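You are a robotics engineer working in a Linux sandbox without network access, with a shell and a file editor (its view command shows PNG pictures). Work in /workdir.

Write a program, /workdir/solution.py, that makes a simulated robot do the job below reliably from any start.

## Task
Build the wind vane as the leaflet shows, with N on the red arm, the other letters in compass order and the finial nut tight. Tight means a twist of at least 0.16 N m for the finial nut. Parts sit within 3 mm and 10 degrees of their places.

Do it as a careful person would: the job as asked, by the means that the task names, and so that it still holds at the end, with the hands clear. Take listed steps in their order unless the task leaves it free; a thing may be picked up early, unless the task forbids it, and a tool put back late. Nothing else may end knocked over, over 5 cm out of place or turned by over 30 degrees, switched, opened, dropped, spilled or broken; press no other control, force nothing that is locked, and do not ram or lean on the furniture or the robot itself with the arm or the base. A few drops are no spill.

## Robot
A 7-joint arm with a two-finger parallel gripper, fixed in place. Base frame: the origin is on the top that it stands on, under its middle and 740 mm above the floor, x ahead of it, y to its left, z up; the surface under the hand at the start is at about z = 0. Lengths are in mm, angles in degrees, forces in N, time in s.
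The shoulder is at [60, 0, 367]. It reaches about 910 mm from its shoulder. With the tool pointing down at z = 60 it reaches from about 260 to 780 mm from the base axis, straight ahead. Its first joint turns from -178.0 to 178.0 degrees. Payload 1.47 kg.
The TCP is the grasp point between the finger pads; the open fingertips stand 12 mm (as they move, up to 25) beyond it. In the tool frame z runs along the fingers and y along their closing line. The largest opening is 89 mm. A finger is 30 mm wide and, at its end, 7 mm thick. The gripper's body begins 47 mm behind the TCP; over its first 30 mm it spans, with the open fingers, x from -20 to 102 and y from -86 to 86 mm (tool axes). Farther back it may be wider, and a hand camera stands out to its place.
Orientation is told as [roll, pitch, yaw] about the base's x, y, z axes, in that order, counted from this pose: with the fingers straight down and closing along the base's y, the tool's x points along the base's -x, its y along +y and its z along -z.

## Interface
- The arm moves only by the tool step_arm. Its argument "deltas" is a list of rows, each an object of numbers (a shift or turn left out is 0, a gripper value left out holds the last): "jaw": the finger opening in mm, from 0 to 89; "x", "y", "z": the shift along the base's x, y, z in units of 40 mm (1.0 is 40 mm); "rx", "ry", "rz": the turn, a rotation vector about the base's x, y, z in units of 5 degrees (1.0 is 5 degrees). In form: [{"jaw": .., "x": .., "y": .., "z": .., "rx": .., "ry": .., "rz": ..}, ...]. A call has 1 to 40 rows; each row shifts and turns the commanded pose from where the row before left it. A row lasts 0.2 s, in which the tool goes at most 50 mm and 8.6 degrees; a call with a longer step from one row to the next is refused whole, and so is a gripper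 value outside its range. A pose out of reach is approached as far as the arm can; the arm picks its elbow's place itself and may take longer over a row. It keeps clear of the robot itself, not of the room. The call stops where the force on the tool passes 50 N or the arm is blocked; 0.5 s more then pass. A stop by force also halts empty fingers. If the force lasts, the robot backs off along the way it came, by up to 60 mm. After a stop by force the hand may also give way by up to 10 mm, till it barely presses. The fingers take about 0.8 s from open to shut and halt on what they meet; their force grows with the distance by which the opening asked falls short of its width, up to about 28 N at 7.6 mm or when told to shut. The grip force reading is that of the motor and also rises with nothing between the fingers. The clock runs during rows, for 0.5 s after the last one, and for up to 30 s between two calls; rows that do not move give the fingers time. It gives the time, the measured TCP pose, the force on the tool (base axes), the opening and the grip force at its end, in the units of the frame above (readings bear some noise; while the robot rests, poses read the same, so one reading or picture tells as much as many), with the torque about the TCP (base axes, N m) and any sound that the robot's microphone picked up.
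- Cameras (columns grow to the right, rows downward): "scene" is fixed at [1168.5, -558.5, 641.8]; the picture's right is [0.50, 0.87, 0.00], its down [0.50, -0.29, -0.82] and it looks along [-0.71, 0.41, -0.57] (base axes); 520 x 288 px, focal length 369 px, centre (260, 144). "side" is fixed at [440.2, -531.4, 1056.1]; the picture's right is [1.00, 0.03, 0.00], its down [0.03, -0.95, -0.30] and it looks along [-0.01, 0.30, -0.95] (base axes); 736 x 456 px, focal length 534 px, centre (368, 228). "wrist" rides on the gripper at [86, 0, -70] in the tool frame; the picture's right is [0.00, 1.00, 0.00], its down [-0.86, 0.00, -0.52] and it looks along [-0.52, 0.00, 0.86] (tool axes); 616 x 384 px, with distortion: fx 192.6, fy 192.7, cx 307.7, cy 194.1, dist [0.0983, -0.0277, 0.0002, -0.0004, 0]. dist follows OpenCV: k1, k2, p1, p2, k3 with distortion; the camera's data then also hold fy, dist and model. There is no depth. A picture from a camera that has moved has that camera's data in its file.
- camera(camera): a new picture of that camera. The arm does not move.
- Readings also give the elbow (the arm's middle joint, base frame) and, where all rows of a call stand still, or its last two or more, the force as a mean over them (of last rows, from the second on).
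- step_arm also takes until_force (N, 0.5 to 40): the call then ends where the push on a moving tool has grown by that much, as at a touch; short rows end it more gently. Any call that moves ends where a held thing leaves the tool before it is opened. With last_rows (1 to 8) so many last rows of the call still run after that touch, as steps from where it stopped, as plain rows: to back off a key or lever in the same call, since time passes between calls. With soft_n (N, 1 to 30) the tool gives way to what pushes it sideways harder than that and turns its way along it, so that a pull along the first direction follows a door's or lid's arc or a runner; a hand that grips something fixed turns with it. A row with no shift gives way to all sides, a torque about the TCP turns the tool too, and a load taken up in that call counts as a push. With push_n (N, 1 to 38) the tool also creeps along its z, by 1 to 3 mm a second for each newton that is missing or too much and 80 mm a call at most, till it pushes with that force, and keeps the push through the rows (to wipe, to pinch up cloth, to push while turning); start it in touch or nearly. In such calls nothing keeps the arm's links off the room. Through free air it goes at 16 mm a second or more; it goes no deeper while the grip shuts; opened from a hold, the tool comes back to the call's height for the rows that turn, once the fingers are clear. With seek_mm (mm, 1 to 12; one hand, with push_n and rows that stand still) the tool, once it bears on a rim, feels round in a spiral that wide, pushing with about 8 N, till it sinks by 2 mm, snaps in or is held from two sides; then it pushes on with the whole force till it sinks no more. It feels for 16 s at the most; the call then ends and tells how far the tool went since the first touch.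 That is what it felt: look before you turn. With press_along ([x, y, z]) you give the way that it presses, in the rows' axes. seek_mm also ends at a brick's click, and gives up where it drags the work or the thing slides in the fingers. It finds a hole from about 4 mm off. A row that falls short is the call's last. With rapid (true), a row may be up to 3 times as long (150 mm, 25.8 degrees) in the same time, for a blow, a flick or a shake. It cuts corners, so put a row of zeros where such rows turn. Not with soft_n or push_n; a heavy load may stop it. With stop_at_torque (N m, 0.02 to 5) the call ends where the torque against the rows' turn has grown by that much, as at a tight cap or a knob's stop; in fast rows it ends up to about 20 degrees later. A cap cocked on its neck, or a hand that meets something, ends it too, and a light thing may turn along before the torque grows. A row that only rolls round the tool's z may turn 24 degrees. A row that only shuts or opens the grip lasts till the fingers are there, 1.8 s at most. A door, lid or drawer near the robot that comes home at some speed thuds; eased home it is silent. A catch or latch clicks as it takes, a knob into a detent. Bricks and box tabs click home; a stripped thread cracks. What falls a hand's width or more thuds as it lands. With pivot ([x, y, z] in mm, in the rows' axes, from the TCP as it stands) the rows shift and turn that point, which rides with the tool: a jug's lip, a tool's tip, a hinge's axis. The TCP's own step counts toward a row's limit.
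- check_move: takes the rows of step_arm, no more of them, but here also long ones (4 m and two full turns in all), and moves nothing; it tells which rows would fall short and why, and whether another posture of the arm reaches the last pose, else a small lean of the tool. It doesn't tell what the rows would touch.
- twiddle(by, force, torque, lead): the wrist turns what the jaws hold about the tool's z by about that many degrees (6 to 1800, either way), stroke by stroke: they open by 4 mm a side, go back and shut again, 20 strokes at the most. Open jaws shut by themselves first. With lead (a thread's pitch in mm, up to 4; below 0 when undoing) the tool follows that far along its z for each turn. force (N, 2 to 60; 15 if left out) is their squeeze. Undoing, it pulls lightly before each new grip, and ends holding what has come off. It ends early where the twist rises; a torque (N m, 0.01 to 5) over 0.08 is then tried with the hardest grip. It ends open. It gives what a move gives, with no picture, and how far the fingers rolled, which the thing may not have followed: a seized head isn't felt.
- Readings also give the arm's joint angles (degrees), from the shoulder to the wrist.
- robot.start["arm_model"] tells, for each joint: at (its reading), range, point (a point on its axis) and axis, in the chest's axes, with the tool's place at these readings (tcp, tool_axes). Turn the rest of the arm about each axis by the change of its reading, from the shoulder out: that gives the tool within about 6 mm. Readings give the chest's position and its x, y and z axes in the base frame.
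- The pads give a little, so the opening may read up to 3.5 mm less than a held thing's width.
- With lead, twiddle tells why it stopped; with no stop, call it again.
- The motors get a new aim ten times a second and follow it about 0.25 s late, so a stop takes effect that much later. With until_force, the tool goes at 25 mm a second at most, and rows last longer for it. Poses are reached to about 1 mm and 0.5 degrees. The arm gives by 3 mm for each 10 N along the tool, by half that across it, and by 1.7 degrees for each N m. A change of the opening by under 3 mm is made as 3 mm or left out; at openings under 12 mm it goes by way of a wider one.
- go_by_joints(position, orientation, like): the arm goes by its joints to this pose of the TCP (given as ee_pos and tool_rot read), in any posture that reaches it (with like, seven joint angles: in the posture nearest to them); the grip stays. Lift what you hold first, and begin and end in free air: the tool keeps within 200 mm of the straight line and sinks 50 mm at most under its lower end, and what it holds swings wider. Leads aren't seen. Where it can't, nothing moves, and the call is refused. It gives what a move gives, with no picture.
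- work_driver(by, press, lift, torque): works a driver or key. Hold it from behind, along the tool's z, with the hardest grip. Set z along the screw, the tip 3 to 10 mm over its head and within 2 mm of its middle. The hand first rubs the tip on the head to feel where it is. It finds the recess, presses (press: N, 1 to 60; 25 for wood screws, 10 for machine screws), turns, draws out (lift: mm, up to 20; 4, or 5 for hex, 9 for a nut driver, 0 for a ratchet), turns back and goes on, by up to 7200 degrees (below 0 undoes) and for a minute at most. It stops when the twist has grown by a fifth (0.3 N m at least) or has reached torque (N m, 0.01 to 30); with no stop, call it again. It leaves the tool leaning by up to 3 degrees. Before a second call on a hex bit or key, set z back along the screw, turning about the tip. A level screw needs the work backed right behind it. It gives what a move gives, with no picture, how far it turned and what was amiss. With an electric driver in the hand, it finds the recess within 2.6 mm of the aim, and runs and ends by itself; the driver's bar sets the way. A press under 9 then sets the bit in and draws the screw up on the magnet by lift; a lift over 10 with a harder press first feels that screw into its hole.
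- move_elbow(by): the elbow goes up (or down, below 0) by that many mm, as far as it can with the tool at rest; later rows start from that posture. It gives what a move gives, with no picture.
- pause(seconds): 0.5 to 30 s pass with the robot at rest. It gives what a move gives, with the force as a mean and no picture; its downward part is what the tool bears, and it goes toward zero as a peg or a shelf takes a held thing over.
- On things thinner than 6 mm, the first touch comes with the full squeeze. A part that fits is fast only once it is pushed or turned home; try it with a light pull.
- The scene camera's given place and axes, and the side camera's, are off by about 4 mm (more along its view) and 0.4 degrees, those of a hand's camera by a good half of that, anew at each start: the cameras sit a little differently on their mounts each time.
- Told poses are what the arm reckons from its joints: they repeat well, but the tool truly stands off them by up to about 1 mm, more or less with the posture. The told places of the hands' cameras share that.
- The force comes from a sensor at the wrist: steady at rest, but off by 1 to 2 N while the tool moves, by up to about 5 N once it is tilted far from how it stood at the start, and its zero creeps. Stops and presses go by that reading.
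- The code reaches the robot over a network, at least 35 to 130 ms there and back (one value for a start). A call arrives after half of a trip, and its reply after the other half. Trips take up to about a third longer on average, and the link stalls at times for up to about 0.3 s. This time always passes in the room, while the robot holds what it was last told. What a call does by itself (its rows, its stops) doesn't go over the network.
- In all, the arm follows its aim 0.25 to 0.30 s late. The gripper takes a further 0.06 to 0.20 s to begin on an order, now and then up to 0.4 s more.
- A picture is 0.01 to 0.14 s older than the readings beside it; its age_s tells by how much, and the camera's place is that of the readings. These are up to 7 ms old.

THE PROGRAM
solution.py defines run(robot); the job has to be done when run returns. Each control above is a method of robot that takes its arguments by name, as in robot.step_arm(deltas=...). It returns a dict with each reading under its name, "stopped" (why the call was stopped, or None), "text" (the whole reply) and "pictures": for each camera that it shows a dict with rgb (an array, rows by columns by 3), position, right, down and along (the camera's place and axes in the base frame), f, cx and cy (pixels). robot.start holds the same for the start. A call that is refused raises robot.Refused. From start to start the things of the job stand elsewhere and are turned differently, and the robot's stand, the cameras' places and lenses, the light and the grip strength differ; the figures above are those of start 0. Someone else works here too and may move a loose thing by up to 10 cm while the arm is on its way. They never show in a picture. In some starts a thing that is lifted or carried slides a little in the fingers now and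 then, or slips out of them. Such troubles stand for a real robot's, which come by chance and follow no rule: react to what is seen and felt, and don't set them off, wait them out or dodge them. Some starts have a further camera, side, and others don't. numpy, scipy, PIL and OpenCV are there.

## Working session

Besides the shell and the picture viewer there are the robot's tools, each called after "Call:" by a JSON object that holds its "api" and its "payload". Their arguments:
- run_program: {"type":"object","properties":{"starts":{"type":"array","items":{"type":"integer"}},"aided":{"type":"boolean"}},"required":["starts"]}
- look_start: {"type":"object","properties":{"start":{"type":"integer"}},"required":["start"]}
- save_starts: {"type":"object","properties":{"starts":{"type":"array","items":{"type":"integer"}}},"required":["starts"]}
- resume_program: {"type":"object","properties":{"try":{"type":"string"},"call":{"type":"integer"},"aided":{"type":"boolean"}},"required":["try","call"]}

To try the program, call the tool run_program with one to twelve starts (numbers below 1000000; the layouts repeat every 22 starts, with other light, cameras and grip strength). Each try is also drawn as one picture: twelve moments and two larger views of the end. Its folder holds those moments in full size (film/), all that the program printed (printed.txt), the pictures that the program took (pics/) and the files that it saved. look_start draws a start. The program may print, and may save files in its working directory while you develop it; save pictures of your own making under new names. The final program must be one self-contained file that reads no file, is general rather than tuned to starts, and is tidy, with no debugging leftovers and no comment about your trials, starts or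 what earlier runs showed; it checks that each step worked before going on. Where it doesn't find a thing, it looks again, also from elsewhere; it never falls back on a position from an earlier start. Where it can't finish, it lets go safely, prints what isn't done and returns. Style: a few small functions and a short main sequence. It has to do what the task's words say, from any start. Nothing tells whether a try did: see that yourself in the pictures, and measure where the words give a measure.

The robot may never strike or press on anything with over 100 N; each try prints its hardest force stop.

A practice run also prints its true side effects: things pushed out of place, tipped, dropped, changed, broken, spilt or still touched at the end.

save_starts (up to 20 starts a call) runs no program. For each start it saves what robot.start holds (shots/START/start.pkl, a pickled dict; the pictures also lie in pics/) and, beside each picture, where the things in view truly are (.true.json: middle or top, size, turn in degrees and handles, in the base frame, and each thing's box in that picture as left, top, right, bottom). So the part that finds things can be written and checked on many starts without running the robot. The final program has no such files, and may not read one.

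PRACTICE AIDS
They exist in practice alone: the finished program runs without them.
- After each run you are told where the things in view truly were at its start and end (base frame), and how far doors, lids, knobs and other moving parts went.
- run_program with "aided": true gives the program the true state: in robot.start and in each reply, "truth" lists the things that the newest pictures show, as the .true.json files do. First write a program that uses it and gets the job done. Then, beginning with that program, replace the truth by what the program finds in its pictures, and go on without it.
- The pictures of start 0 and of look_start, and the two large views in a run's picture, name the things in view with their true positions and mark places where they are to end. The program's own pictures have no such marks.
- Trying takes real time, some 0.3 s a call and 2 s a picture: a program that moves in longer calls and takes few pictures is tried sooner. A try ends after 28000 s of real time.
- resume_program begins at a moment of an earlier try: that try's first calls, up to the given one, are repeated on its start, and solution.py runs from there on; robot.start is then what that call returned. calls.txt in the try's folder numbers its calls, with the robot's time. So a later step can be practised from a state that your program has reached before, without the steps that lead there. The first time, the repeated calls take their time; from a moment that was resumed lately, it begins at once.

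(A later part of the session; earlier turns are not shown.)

```bash
cd /workdir && ls && wc -l src/*.py dev/*.py && ls runs
```

```text
dev
pics
runs
shots
solution.py
src
start0
   91 src/00_head.py
   87 src/10_shapes.py
  180 src/20_reach.py
  102 src/30_grips.py
   23 src/35_seats.py
   48 src/40_arm.py
   21 dev/an1.py
   49 dev/base.py
   74 dev/e1.py
   53 dev/kin.py
    7 dev/lib.py
   18 dev/ovl.py
   72 dev/p1.py
    9 dev/p2.py
   19 dev/pcommon.py
   17 dev/sheet.py
    6 dev/truth.py
   17 dev/truthpose.py
   22 dev/vis.py
  915 total
003_start0
004_start0
005_start0
006_start4
007_start23
008_start23
009_start23
010_start0
010_start1
010_start2
010_start3
010_start4
010_start5
011_start12
011_start20
011_start5
011_start7
012_start12
013_start12
014_start12
015_start12
016_start12
017_start12
018_start0
019_start18
019_start20
019_start5
019_start7
```

```bash
cd /workdir && cat runs/019_start18/log.txt | head -150
```

```text
['N', 'E', 'S', 'W', 'bearing', 'hub', 'scoop 1', 'scoop 2', 'scoop 3', 'cover', 'vane', 'nut', 'cross']
===== N 5.5 0 0
shut           t=21 [-0.5   0.5  -0.82] F [-0.2  0.5  0.4] w 5.2 
lift           t=22 [ 0.4  -0.   45.68] F [0.  0.6 0. ] w 5.2 
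   true [([361.0, 277.0, 61.0], 45.0, 0), ([435.0, 202.0, 73.0], 45.0, 0)]
near           t=29 [ 0.04 -0.44 14.07] F [ 0.2  0.7 -0.1] w 5.2 
touch          t=30 [-0.26 -0.54 -0.03] F [-0.2  0.4  1. ] w 5.2 stopped in row 5: the force on the tool changed by as much as was aske
   true [([361.0, 276.0, 41.0], 45.0, 1), ([435.0, 202.0, 73.0], 45.0, 0)]
   true [([361.0, 276.0, 41.0], 45.0, 1), ([435.0, 202.0, 73.0], 45.0, 0)]
open           t=32 [-0.26 -0.54 -0.13] F [0.1 0.6 0.6] w 18.0 
back           t=34 [-0.06 -1.14 44.97] F [0.  0.7 0. ] w 18.0 
   true [([361.0, 276.0, 41.0], 45.0, 0), ([435.0, 202.0, 73.0], 45.0, 0)]
===== E 5.5 10 10
shut           t=47 [-0.27  0.89 -0.55] F [-0.1  0.5  0. ] w 5.2 
lift           t=49 [ 0.83 -0.51 45.15] F [-0.3  0.7  0.2] w 5.2 
   true [([510.0, 276.0, 61.0], 45.0, 0), ([435.0, 202.0, 73.0], 45.0, 0)]
near           t=57 [-0.07  0.03 13.27] F [0.1 0.4 0.3] w 5.2 
touch          t=58 [-0.27 -0.07 -0.23] F [-0.6 -0.1  0.3] w 5.2 stopped in row 4: the force on the tool changed by as much as was aske
   true [([510.0, 276.0, 41.0], 45.0, 0), ([435.0, 202.0, 73.0], 45.0, 0)]
   true [([510.0, 276.0, 41.0], 45.0, 0), ([435.0, 202.0, 73.0], 45.0, 0)]
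open           t=60 [-0.27 -0.07 -0.23] F [-0.1  0.2  0.1] w 18.0 
back           t=62 [-5.57 -5.87 44.87] F [-0.1  0.   0. ] w 18.0 
   true [([510.0, 276.0, 41.0], 44.0, 0), ([435.0, 202.0, 73.0], 45.0, 0)]
===== W 5.5 0 0
shut           t=71 [ 0.4  -0.3   0.08] F [0.  0.6 0.5] w 4.8 
lift           t=73 [-0.2   1.   44.98] F [-0.2  0.7  0. ] w 4.8 
   true [([360.0, 127.0, 61.0], 45.0, 0), ([435.0, 202.0, 73.0], 45.0, 0)]
near           t=82 [ 0.01 -0.01 14.37] F [-0.3  0.2  0. ] w 4.8 
touch          t=83 [0.21 0.69 0.27] F [-0.4  0.2  0.7] w 5.2 stopped in row 5: the force on the tool changed by as much as was aske
   true [([360.0, 128.0, 41.0], 45.0, 0), ([435.0, 202.0, 73.0], 45.0, 0)]
   true [([360.0, 128.0, 41.0], 45.0, 0), ([435.0, 202.0, 73.0], 45.0, 0)]
open           t=85 [0.31 0.79 0.17] F [-0.2  0.3  0.2] w 18.0 
back           t=87 [ 0.61  0.79 45.47] F [0.2 0.5 0.3] w 18.0 
   true [([360.0, 127.0, 41.0], 45.0, 0), ([435.0, 202.0, 73.0], 45.0, 0)]
===== S 5.5 0 0
shut           t=97 [0.6  0.7  0.19] F [0.  0.2 0.4] w 4.8 
lift           t=98 [-0.5  -0.1  45.79] F [-0.3  0.3  0. ] w 5.2 
   true [([509.0, 128.0, 60.0], 45.0, 0), ([435.0, 202.0, 73.0], 45.0, 0), ([509.0, 128.0, 59.0], 45.0, 0)]
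near           t=106 [ 0.38 -0.61 13.47] F [-0.2  0.5 -0.2] w 5.2 
touch          t=108 [-0.32  0.39  6.57] F [-0.2  0.2 -0.6] w 5.2 stopped in row 4: the force on the tool changed by as much as was aske
   true [([509.0, 128.0, 47.0], 45.0, 0), ([435.0, 202.0, 73.0], 45.0, 0)]
   true [([509.0, 128.0, 47.0], 45.0, 0), ([435.0, 202.0, 73.0], 45.0, 0)]
open           t=109 [-0.42  0.39  6.57] F [-0.5  0.5 -0.2] w 18.0 
back           t=111 [-0.42 -0.51 52.17] F [-0.3  0.7  0. ] w 18.0 
   true [([509.0, 127.0, 41.0], 45.0, 0), ([435.0, 202.0, 73.0], 45.0, 0)]
===== bearing 26 30 30
shut           t=123 [-0.05 -0.2  -0.89] F [-0.2  0.4  0.5] w 26.0 
lift           t=124 [ 0.35  0.5  45.71] F [-0.7  0.3 -0.4] w 26.0 
   true [([435.0, 202.0, 161.0], -105.0, 0), ([435.0, 202.0, 73.0], 45.0, 0)]
near           t=133 [  0.57   0.19 102.7 ] F [-0.4  0.6 -0.1] w 26.0 
touch          t=134 [ 1.27  0.19 98.1 ] F [-0.7  0.6  0.7] w 26.0 stopped in row 3: the force on the tool changed by as much as was aske
   true [([437.0, 202.0, 151.0], -105.0, 0), ([435.0, 202.0, 73.0], 45.0, 0)]
  start        t=135 [ 0.27 -0.31 97.2 ] F [-0.4  0.6  1. ] w 26.0 
  start        t=137 [ 0.27 -0.31 97.2 ] F [-2.2  0.1  5.9] w 26.0 
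  start        t=138 [ 0.17 -0.31 96.8 ] F [-2.5 -0.3  7.1] w 26.0 
over           t=143 [-0.35 -0.9  97.63] F [-0.9  0.6 -0.2] w 12.8 
  step         t=144 [-0.15 -0.8  97.13] F [-1.6  0.4  2.5] w 12.8 
  step         t=146 [ 0.25  0.2  96.83] F [-3.4  0.4  8.1] w 12.8 
  step         t=147 [ 0.65  0.8  96.23] F [-2.4  0.8 11.9] w 12.8 
  step         t=148 [ 0.65  1.4  95.93] F [-3.6  1.8 14. ] w 13.2 
  step         t=149 [ 1.15  2.7  94.83] F [-2.7  1.6 17.7] w 13.2 
  step         t=150 [ 1.15  2.9  94.63] F [-3.1  1.6 21.6] w 13.2 
  step         t=152 [ 0.95  3.1  94.13] F [-4.   1.4 24.4] w 13.6 
  step         t=153 [ 1.05  3.6  93.83] F [-3.3  1.4 28.3] w 13.6 
  step         t=155 [ 2.45  4.9  92.33] F [-2.5  2.9 28.6] w 13.6 
  step         t=156 [ 1.75  6.2  92.03] F [-2.8  3.1 31.8] w 8.8 
  step         t=158 [ 1.95  6.2  91.93] F [-4.1  2.  38.1] w 9.2 
  step         t=159 [ 1.95  6.2  91.93] F [-4.1  2.1 38.1] w 9.2 
  step         t=160 [ 1.65  6.3  91.93] F [-2.4  1.  37.6] w 8.8 
back           t=165 [  1.37  22.29 142.4 ] F [-0.5  0.6  0. ] w 30.4 
   true [([436.0, 203.0, 147.0], -104.0, 26), ([435.0, 202.0, 73.0], 45.0, 0)]
===== hub 54 30 30
shut           t=178 [ 0.58 -0.37  0.01] F [-0.3  0.5  0.3] w 54.0 
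lift           t=180 [-0.42  0.53 44.91] F [-0.5  0.5 -0.4] w 54.0 
   true [([436.0, 202.0, 168.0], -75.0, 0), ([435.0, 202.0, 73.0], 45.0, 0)]
near           t=188 [-0.91 -1.34 93.5 ] F [-2.  -1.7  7.2] w 54.0 
touch          t=189 [-1.01 -1.44 93.5 ] F [-0.8  0.1  1.4] w 54.0 stopped in row 2: the force on the tool changed by as much as was aske
   true [([434.0, 200.0, 163.0], -75.0, 0), ([435.0, 202.0, 73.0], 45.0, 0)]
  step         t=191 [-0.01  0.16 93.5 ] F [-1.2 -0.7  5.3] w 54.0 
  step         t=192 [ 0.09  0.26 93.5 ] F [-2.7 -1.8 10. ] w 54.0 
  step         t=193 [-0.01  0.26 93.5 ] F [-3.4 -2.9 14.7] w 54.0 
  step         t=194 [-0.11  0.26 93.4 ] F [-1.6 -2.7 16.3] w 54.0 
  step         t=196 [-0.11  0.36 93.4 ] F [-1.5 -2.8 16.1] w 54.0 
   true [([435.0, 202.0, 162.0], -75.0, 0), ([435.0, 202.0, 73.0], 45.0, 0)]
open           t=197 [-0.31  0.56 93.3 ] F [-0.1  0.2  0.5] w 66.0 
back           t=199 [-22.61   5.76 125.6 ] F [-0.2  0.4  0.3] w 66.0 
   true [([435.0, 202.0, 162.0], -75.0, 0), ([435.0, 202.0, 73.0], 45.0, 0)]
===== scoop 1 35.6 44 71
shut           t=217 [-0.31  0.05  0.49] F [-0.8  0.3  0.7] w 34.4 
lift           t=219 [ 0.29  0.05 44.49] F [-0.9  0.3 -0.1] w 34.4 
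   true [([435.0, 202.0, 162.0], -75.0, 0), ([388.0, 187.0, 200.0], -165.0, 0), ([745.0, 296.0, 9.0], 27.0, 90), ([570.0, 280.0, 9.0], 141.0, 90), ([435.0, 202.0, 73.0], 45.0, 0)]
near           t=229 [-0.46  0.06 15.71] F [-0.3  0.9 -0.2] w 34.4 
touch          t=231 [ 0.34 -0.14 -1.69] F [-0.6  1.  -0.2] w 34.4 
   true [([435.0, 202.0, 163.0], -73.0, 0), ([389.0, 187.0, 177.0], -165.0, 2), ([745.0, 296.0, 9.0], 27.0, 90), ([570.0, 280.0, 9.0], 141.0, 90), ([435.0, 202.0, 73.0], 45.0, 0)]
  step         t=232 [ 0.54 -0.34 -3.29] F [-1.2  0.5  1.3] w 34.0 
  step         t=234 [ 0.24 -0.44 -4.49] F [-1.4  0.7  3. ] w 33.6 
   true [([436.0, 201.0, 163.0], -73.0, 4), ([390.0, 187.0, 175.0], -165.0, 4), ([745.0, 296.0, 9.0], 27.0, 90), ([570.0, 280.0, 9.0], 141.0, 90), ([435.0, 202.0, 73.0], 45.0, 0)]
open           t=235 [ 0.54 -0.34 -5.49] F [-0.6  0.8 -0.3] w 47.2 
back           t=237 [15.54 39.16  8.51] F [-0.4  0.7 -0.2] w 47.2 
   true [([437.0, 201.0, 162.0], -75.0, 0), ([390.0, 187.0, 175.0], -165.0, 5), ([745.0, 296.0, 9.0], 27.0, 90), ([570.0, 280.0, 9.0], 141.0, 90), ([435.0, 202.0, 73.0], 45.0, 0)]
===== scoop 2 35.6 44 71
shut           t=249 [0.47 0.11 0.59] F [-0.3  0.1  0.3] w 34.4 
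lift           t=252 [ 1.07 -1.19 44.99] F [-0.6  0.4  0.1] w 34.4 
   true [([437.0, 201.0, 162.0], -75.0, 0), ([390.0, 187.0, 175.0], -165.0, 5), ([448.0, 249.0, 201.0], 75.0, 1), ([570.0, 280.0, 9.0], 141.0, 90), ([435.0, 202.0, 73.0], 45.0, 0)]
near           t=261 [ 0.05  0.07 15.62] F [-0.9  0.4 -0.2] w 34.4 
touch          t=263 [-0.15 -0.43 -1.18] F [-0.8  0.7 -0.3] w 34.4 
   true [([437.0, 201.0, 162.0], -75.0, 0), ([390.0, 187.0, 175.0], -165.0, 5), ([448.0, 249.0, 177.0], 75.0, 2), ([570.0, 280.0, 9.0], 141.0, 90), ([435.0, 202.0, 73.0], 45.0, 0)]
  step         t=264 [ 0.15 -0.13 -3.48] F [-0.8  0.4  0.3] w 34.0 
  step         t=265 [ 0.45  0.27 -4.08] F [-0.6  1.1  2.9] w 34.0 
   true [([390.0, 188.0, 178.0], -165.0, 4), ([448.0, 249.0, 176.0], 75.0, 3), ([570.0, 280.0, 9.0], 141.0, 90), ([435.0, 202.0, 73.0], 45.0, 0)]
open           t=267 [-0.05  0.07 -5.88] F [-1.   0.7 -0.2] w 47.2 
back           t=269 [ 27.25 -33.73   8.92] F [-0.8  0.6 -0.2] w 47.2 
   true [([389.0, 187.0, 176.0], -165.0, 5), ([448.0, 249.0, 175.0], 75.0, 6), ([570.0, 280.0, 9.0], 141.0, 90), ([435.0, 202.0, 73.0], 45.0, 0)]
===== scoop 3 35.6 20 70
shut           t=280 [-0.13 -0.57 -0.58] F [-0.7  0.3  0.3] w 36.0 
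lift           t=282 [-0.63 -0.07 44.62] F [-1.   0.5  0.4] w 36.0 
   true [([437.0, 201.0, 162.0], -75.0, 0), ([389.0, 187.0, 176.0], -165.0, 5), ([448.0, 249.0, 175.0], 75.0, 6), ([474.0, 168.0, 199.0], -44.0, 1), ([435.0, 202.0, 73.0], 45.0, 0)]
near           t=294 [ 0.16 -0.97 16.24] F [-1.   0.2  0.1] w 36.0 
touch          t=295 [ 0.16  0.53 11.74] F [-0.7  0.4 -0.3] w 36.0 stopped in row 3: the force on the tool changed by as much as was aske
   true [([437.0, 201.0, 162.0], -75.0, 4), ([391.0, 186.0, 177.0], -165.0, 4), ([449.0, 248.0, 177.0], 75.0, 5), ([474.0, 168.0, 189.0], -44.0, 1), ([435.0, 202.0, 73.0], 45.0, 0)]
  step         t=296 [ 0.86 -0.67 10.44] F [-0.4 -0.1  2.1] w 36.0 
  step         t=297 [ 1.26 -0.77  9.34] F [-0.4 -0.8  4.8] w 36.0 
  step         t=299 [ 2.26 -1.07  7.54] F [ 0.6 -1.5  5.6] w 36.0 
  step         t=300 [ 2.56 -1.37  5.74] F [ 0.9 -1.1  5.6] w 36.0 
  step         t=301 [ 2.56 -1.77  3.64] F [ 0.6 -1.   5.1] w 35.6 
  step         t=302 [ 1.26 -1.37  0.14] F [-0.8  0.   0.3] w 35.6 
  step         t=303 [ 1.36 -1.47 -1.86] F [-0.9  0.2  0.3] w 35.6 
  step         t=305 [ 1.46 -1.17 -3.86] F [-0.7  0.   0.3] w 35.6 
  step         t=306 [ 1.46 -1.37 -6.16] F [-0.6 -0.2  0.3] w 35.6 
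   true [([439.0, 199.0, 162.0], -75.0, 9), ([394.0, 183.0, 179.0], -165.0, 7), ([451.0, 246.0, 177.0], 76.0, 9), ([475.0, 166.0, 174.0], -44.0, 5), ([435.0, 202.0, 73.0], 45.0, 0)]
open           t=307 [ 1.46 -1.37 -6.16] F [-0.7 -0.2  0.3] w 47.2 
back           t=310 [-28.44 -31.27   9.54] F [-0.8  0.5  0. ] w 47.2 
   true [([439.0, 199.0, 162.0], -75.0, 9), ([394.0, 183.0, 179.0], -165.0, 7), ([452.0, 246.0, 177.0], 76.0, 9), ([476.0, 165.0, 167.0], -45.0, 14), ([435.0, 202.0, 73.0], 45.0, 0)]
cover NO PLAN
vane NO PLAN
nut NO PLAN
```

```bash
cd /workdir && cat runs/019_start5/log.txt | sed -n 35,120p; cat src/00_head.py src/10_shapes.py
```

```text
===== S 5.5 10 10
shut           t=94 [-0.22  0.11  0.16] F [-0.1  0.   0.4] w 4.9 
lift           t=96 [ 0.08  0.41 45.06] F [ 0.1 -0.4  0.4] w 5.2 
   true [([350.0, -320.0, 60.0], 0.0, 0), ([350.0, -215.0, 73.0], 0.0, 0)]
near           t=103 [-0.06 -0.25 14.16] F [ 0.6 -0.4 -0.3] w 5.2 
touch          t=104 [-0.26 -0.05  0.46] F [ 0.7 -0.2  0.5] w 5.2 stopped in row 5: the force on the tool changed by as much as was aske
   true [([349.0, -320.0, 41.0], 0.0, 0), ([350.0, -215.0, 73.0], 0.0, 0)]
   true [([349.0, -320.0, 41.0], 0.0, 0), ([350.0, -215.0, 73.0], 0.0, 0)]
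open           t=106 [-0.26 -0.05  0.46] F [0.8 0.  0.2] w 18.0 
back           t=108 [-7.96  0.25 45.46] F [ 0.5 -0.5 -0.2] w 18.0 
   true [([349.0, -320.0, 41.0], 0.0, 0), ([350.0, -215.0, 73.0], 0.0, 0)]
===== bearing 26 30 30
shut           t=120 [-0.11 -0.55  0.41] F [ 0.  -0.6  0.8] w 0.0 
lift           t=121 [-0.01  0.75 44.81] F [ 0.3 -0.3  1. ] w 0.0 
===== hub 54 30 30
shut           t=131 [0.23 0.36 0.81] F [ 1.  -0.5 -0.4] w 54.0 
lift           t=133 [ 0.03  0.46 44.81] F [ 1.1 -0.5 -0.6] w 54.0 
   true [([350.0, -215.0, 167.0], 121.0, 0), ([350.0, -215.0, 73.0], 0.0, 0)]
near           t=139 [ 0.25  0.81 92.2 ] F [-0.4 -0.5  1.1] w 54.0 
touch          t=140 [ 0.15  0.51 87.6 ] F [-0.3 -0.4  0.7] w 54.0 stopped in row 3: the force on the tool changed by as much as was aske
   true [([350.0, -214.0, 157.0], 121.0, 0), ([350.0, -215.0, 73.0], 0.0, 0)]
  step         t=141 [ 0.15  0.41 84.8 ] F [-1.5 -1.1  0.4] w 54.0 
  step         t=142 [ 0.35  0.41 83.6 ] F [-0.6 -0.8  0.9] w 54.0 
  step         t=144 [ 0.15  0.31 81.4 ] F [-0.8 -0.4  0.8] w 54.0 
  step         t=145 [ 0.15  0.31 79.2 ] F [-0.4 -0.5  0.7] w 54.0 
  step         t=146 [ 0.25  0.31 77.  ] F [-0.4 -0.6  0.9] w 54.0 
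  step         t=147 [ 0.25  0.11 75.9 ] F [-0.5 -0.5  1.8] w 54.0 
  step         t=148 [ 0.35  0.11 75.9 ] F [-1.2  0.4  6.6] w 54.0 
  step         t=149 [ 0.35  0.01 75.9 ] F [-2.1  1.4 11.3] w 54.0 
  step         t=151 [ 0.35  0.11 75.9 ] F [-1.2 -1.2 10.9] w 54.0 
  step         t=152 [ 0.35  0.11 75.9 ] F [-1.1 -1.3 10.7] w 54.0 
   true [([350.0, -215.0, 145.0], 121.0, 0), ([350.0, -215.0, 73.0], 0.0, 0)]
open           t=154 [ 0.35  0.11 75.9 ] F [-0.1 -0.4  1.3] w 66.1 
back           t=156 [ 10.75 -18.49 110.4 ] F [-0.6 -0.5  1.1] w 66.1 
   true [([350.0, -215.0, 61.0], 128.0, 0), ([350.0, -215.0, 73.0], 0.0, 0)]
===== scoop 1 35.6 20 70
shut           t=169 [ 0.44 -0.99  0.12] F [-0.5  0.3  1.8] w 36.0 
lift           t=170 [-0.66  0.01 44.82] F [-0.7 -0.3  0.4] w 36.0 
"""Builds the wind vane of the leaflet.

Every thing on the bench has a model made of convex pieces, which is fitted to the hand
camera's pictures. Grasps and paths are planned against these models. Each part is looked at,
picked, looked at in the hand, felt onto its seat and looked at again. Lengths are in mm,
angles in degrees; a pose is a 4 x 4 matrix in the base frame.
"""
from collections import namedtuple
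from functools import cache, cached_property
from itertools import product

import cv2
import numpy as np
from scipy.sparse.csgraph import dijkstra
from scipy.spatial import ConvexHull, cKDTree
from scipy.spatial.transform import Rotation

X, Y, Z = np.eye(3)
inverse, norm = np.linalg.inv, np.linalg.norm
RANDOM = np.random.default_rng(1)


class Trouble(Exception):
    """A step did not work out."""


# ---------------------------------------------------------------- poses

def unit(v):
    return v / (norm(v, axis=-1, keepdims=True) + 1e-12)


def spin(axis, degrees):
    """Rotation matrices about the x, y or z axis (0, 1, 2)."""
    angle = np.radians(degrees)
    i, j = (axis + 1) % 3, (axis + 2) % 3
    R = np.zeros(np.shape(angle) + (3, 3))
    R[..., axis, axis] = 1
    R[..., i, i] = R[..., j, j] = np.cos(angle)
    R[..., j, i], R[..., i, j] = np.sin(angle), -np.sin(angle)
    return R


def pose(at=(0, 0, 0), R=np.eye(3)):
    T = np.zeros(np.broadcast_shapes(np.shape(at)[:-1], R.shape[:-2]) + (4, 4))
    T[..., :3, :3], T[..., :3, 3], T[..., 3, 3] = R, at, 1
    return T


def yawed(degrees):
    return pose(R=spin(2, degrees))


def shifted(T, by):
    return pose(by) @ T


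def backed(tool, by):
    return tool @ pose(-by * Z)


def apply(T, points):
    return points @ T[..., :3, :3].swapaxes(-1, -2) + T[..., None, :3, 3]


def turn_matrix(vector):
    return Rotation.from_rotvec(vector, degrees=True).as_matrix()


def turn_between(A, B):
    """The rotation vector, in base axes, that turns pose A into pose B."""
    return Rotation.from_matrix(B[..., :3, :3] @ A[..., :3, :3].swapaxes(-1, -2)).as_rotvec(degrees=True)


def gap(A, B):
    """Distance and angle between two poses."""
    return norm(A[..., :3, 3] - B[..., :3, 3], axis=-1), norm(turn_between(A, B), axis=-1)


def heading(v):
    return np.degrees(np.arctan2(v[1], v[0]))


def between(A, B, step, turn):
    """Evenly spaced poses from A (left out) to B."""
    count = int(np.ceil(max(*np.divide(gap(A, B), (step, turn)), 1)))
    shift, vector = B[:3, 3] - A[:3, 3], turn_between(A, B)
    return [pose(A[:3, 3] + t * shift, turn_matrix(t * vector) @ A[:3, :3])
            for t in np.arange(1, count + 1) / count]


# ---------------------------------------------------------------- models of the things

def box(x, y, z):
    return np.array(list(product(x, y, z)), float)


def lathe(*rings, sides=32):
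    """A round solid about z from (radius, height) rings."""
    angles = np.arange(sides) * 2 * np.pi / sides
    return np.array([(r * np.cos(a), r * np.sin(a), z) for r, z in rings for a in angles])


def plate(outline, thickness):
    """A flat piece with its outline in x and z."""
    return np.array([(x, y * thickness / 2, z) for x, z in outline for y in (-1, 1)])


def strokes(*lines):
    """The pen strokes of a letter, with its foot."""
    nib = lathe((3, 0), sides=10)[:, :2]
    return [box((-15, 15), (-9, 9), (0, 16))] + [
        plate(np.vstack([nib + a, nib + b]), 5.5) for line in lines for a, b in zip(line, line[1:])]


def skin(piece, spacing):
    """Points all over the surface of a convex piece."""
    points = []
    for corners in piece[ConvexHull(piece, qhull_options='QJ').simplices]:
        sides = norm(np.roll(corners, 1, 0) - np.roll(corners, 2, 0), axis=1)
        a, b, c = corners[np.argsort(sides)]
        u, v = np.meshgrid(*[np.linspace(0, 1, int(1.5 * s / spacing) + 2) for s in (sides.max(), sides.min())])
        points.append(a + u.reshape(-1, 1) * (b - a + v.reshape(-1, 1) * (c - b)))
    return thinned(np.vstack(points), spacing)


def thinned(points, spacing):
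    return points[np.unique(np.round(points / spacing) @ [1, 1e3, 1e6], return_index=True)[1]]


PEG_RADIUS, TAB_RADIUS, ARM_TOP, MAST_FOOT, MAST_TOP = 18, 105, 14, 48, 146
PEG_ANGLES = (30, 150, 270)
TABS = {'N': (0, 1), 'E': (1, 0), 'S': (0, -1), 'W': (-1, 0)}
S_LINE = [(9.6 * np.cos(a), 7.8 + 7.8 * np.sin(a)) for a in np.radians(np.linspace(25, 245, 7))]
S_LINE = np.vstack([S_LINE, np.negative(S_LINE)[::-1]]) + (0, 34.5)
PEGS = [(box((-3, 3), (-3, 3), (8, 19)) + PEG_RADIUS * X) @ spin(2, a).T for a in PEG_ANGLES]
CUP = lathe((17.8, -7.5), *[(17.8 * np.cos(a), 17.8 * np.sin(a) - 6)
                            for a in np.radians([0, 15, 30, 45, 60, 75, 88])], sides=24)
PIECES = {
    'N': strokes([(-11, 18), (-11, 51), (11, 18), (11, 51)]),
    'E': strokes([(10, 51), (-9, 51), (-9, 19), (10, 19)], [(-9, 35), (6, 35)]),
    'S': strokes(S_LINE),
    'W': strokes([(-15.5, 51), (-7.8, 18), (0, 44.5), (7.8, 18), (15.5, 51)]),
    'bearing': [lathe((13, 0), (13, 10))],
    'hub': [lathe((27, 0), (27, 8)), lathe((8, 8), (8, 22)), *PEGS],
    'scoop': [box((-7.5, 7.5), (-7.5, 7.5), (0, 14)), box((7, 42), (-2.5, 2.5), (4, 12)),
              CUP @ spin(0, -90).T + (52, 0, 19)],
    'cover': [lathe((27, 0), (27, 4), (11, 8)), lathe((9.6, 8), (9.6, 30))],
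    'vane': [lathe((10, 0), (10, 22)), box((-42, 68), (-2, 2), (8, 14)),
             lathe((9, 68), (0.5, 101), sides=16) @ spin(1, 90).T + 11 * Z,
             plate([(-36, 12), (-45, 4.5), (-62, 2), (-75, 3), (-88, 7), (-104, 13), (-104, 20.5),
                    (-89, 27), (-60, 32), (-44, 25)], 2),
             plate([(-89, 27), (-85, 36), (-65, 41), (-60, 32)], 2),
             plate([(-104, 13), (-121, 3), (-114, 17), (-104, 20.5)], 2),
             plate([(-104, 13), (-114, 17), (-121, 31), (-104, 20.5)], 2)],
    'nut': [lathe((14, 4), (14, 16)), lathe((8.5, 0), (8.5, 4)), lathe((10, 16), (0.5, 28))],
    'cross': [box((-123, 123), (-16, 16), (0, ARM_TOP)), box((-16, 16), (-123, 123), (0, ARM_TOP)),
              lathe((42, 0), (42, 18)), lathe((15, 18), (11, MAST_FOOT)),
              lathe((4, MAST_FOOT), (4, MAST_TOP), sides=12),
              *[box((-6.5, 6.5), (-2.5, 2.5), (ARM_TOP, 24)) + np.multiply((*way, 0), TAB_RADIUS)
                for way in TABS.values()]],
    'board': [box((-55, 55), (-90, 90), (0, 12))],
    'rest': [box((-100, 100), (-20, 20), (0, 12)), lathe((4, 12), (4, 24), sides=8)],
    'leaflet': [np.array([(x, y + back, z) for x in (-210, 210) for y, z in ((-96, 2), (90, 264))
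                          for back in (0, 3)], float)],
}




def kind(name):
    return name.split()[0]


@cache
def surface(name):
    size = np.ptp(np.vstack(PIECES[kind(name)]), axis=0)
    return np.vstack([skin(piece, max(2, np.median(size) / 40)) for piece in PIECES[kind(name)]])
```

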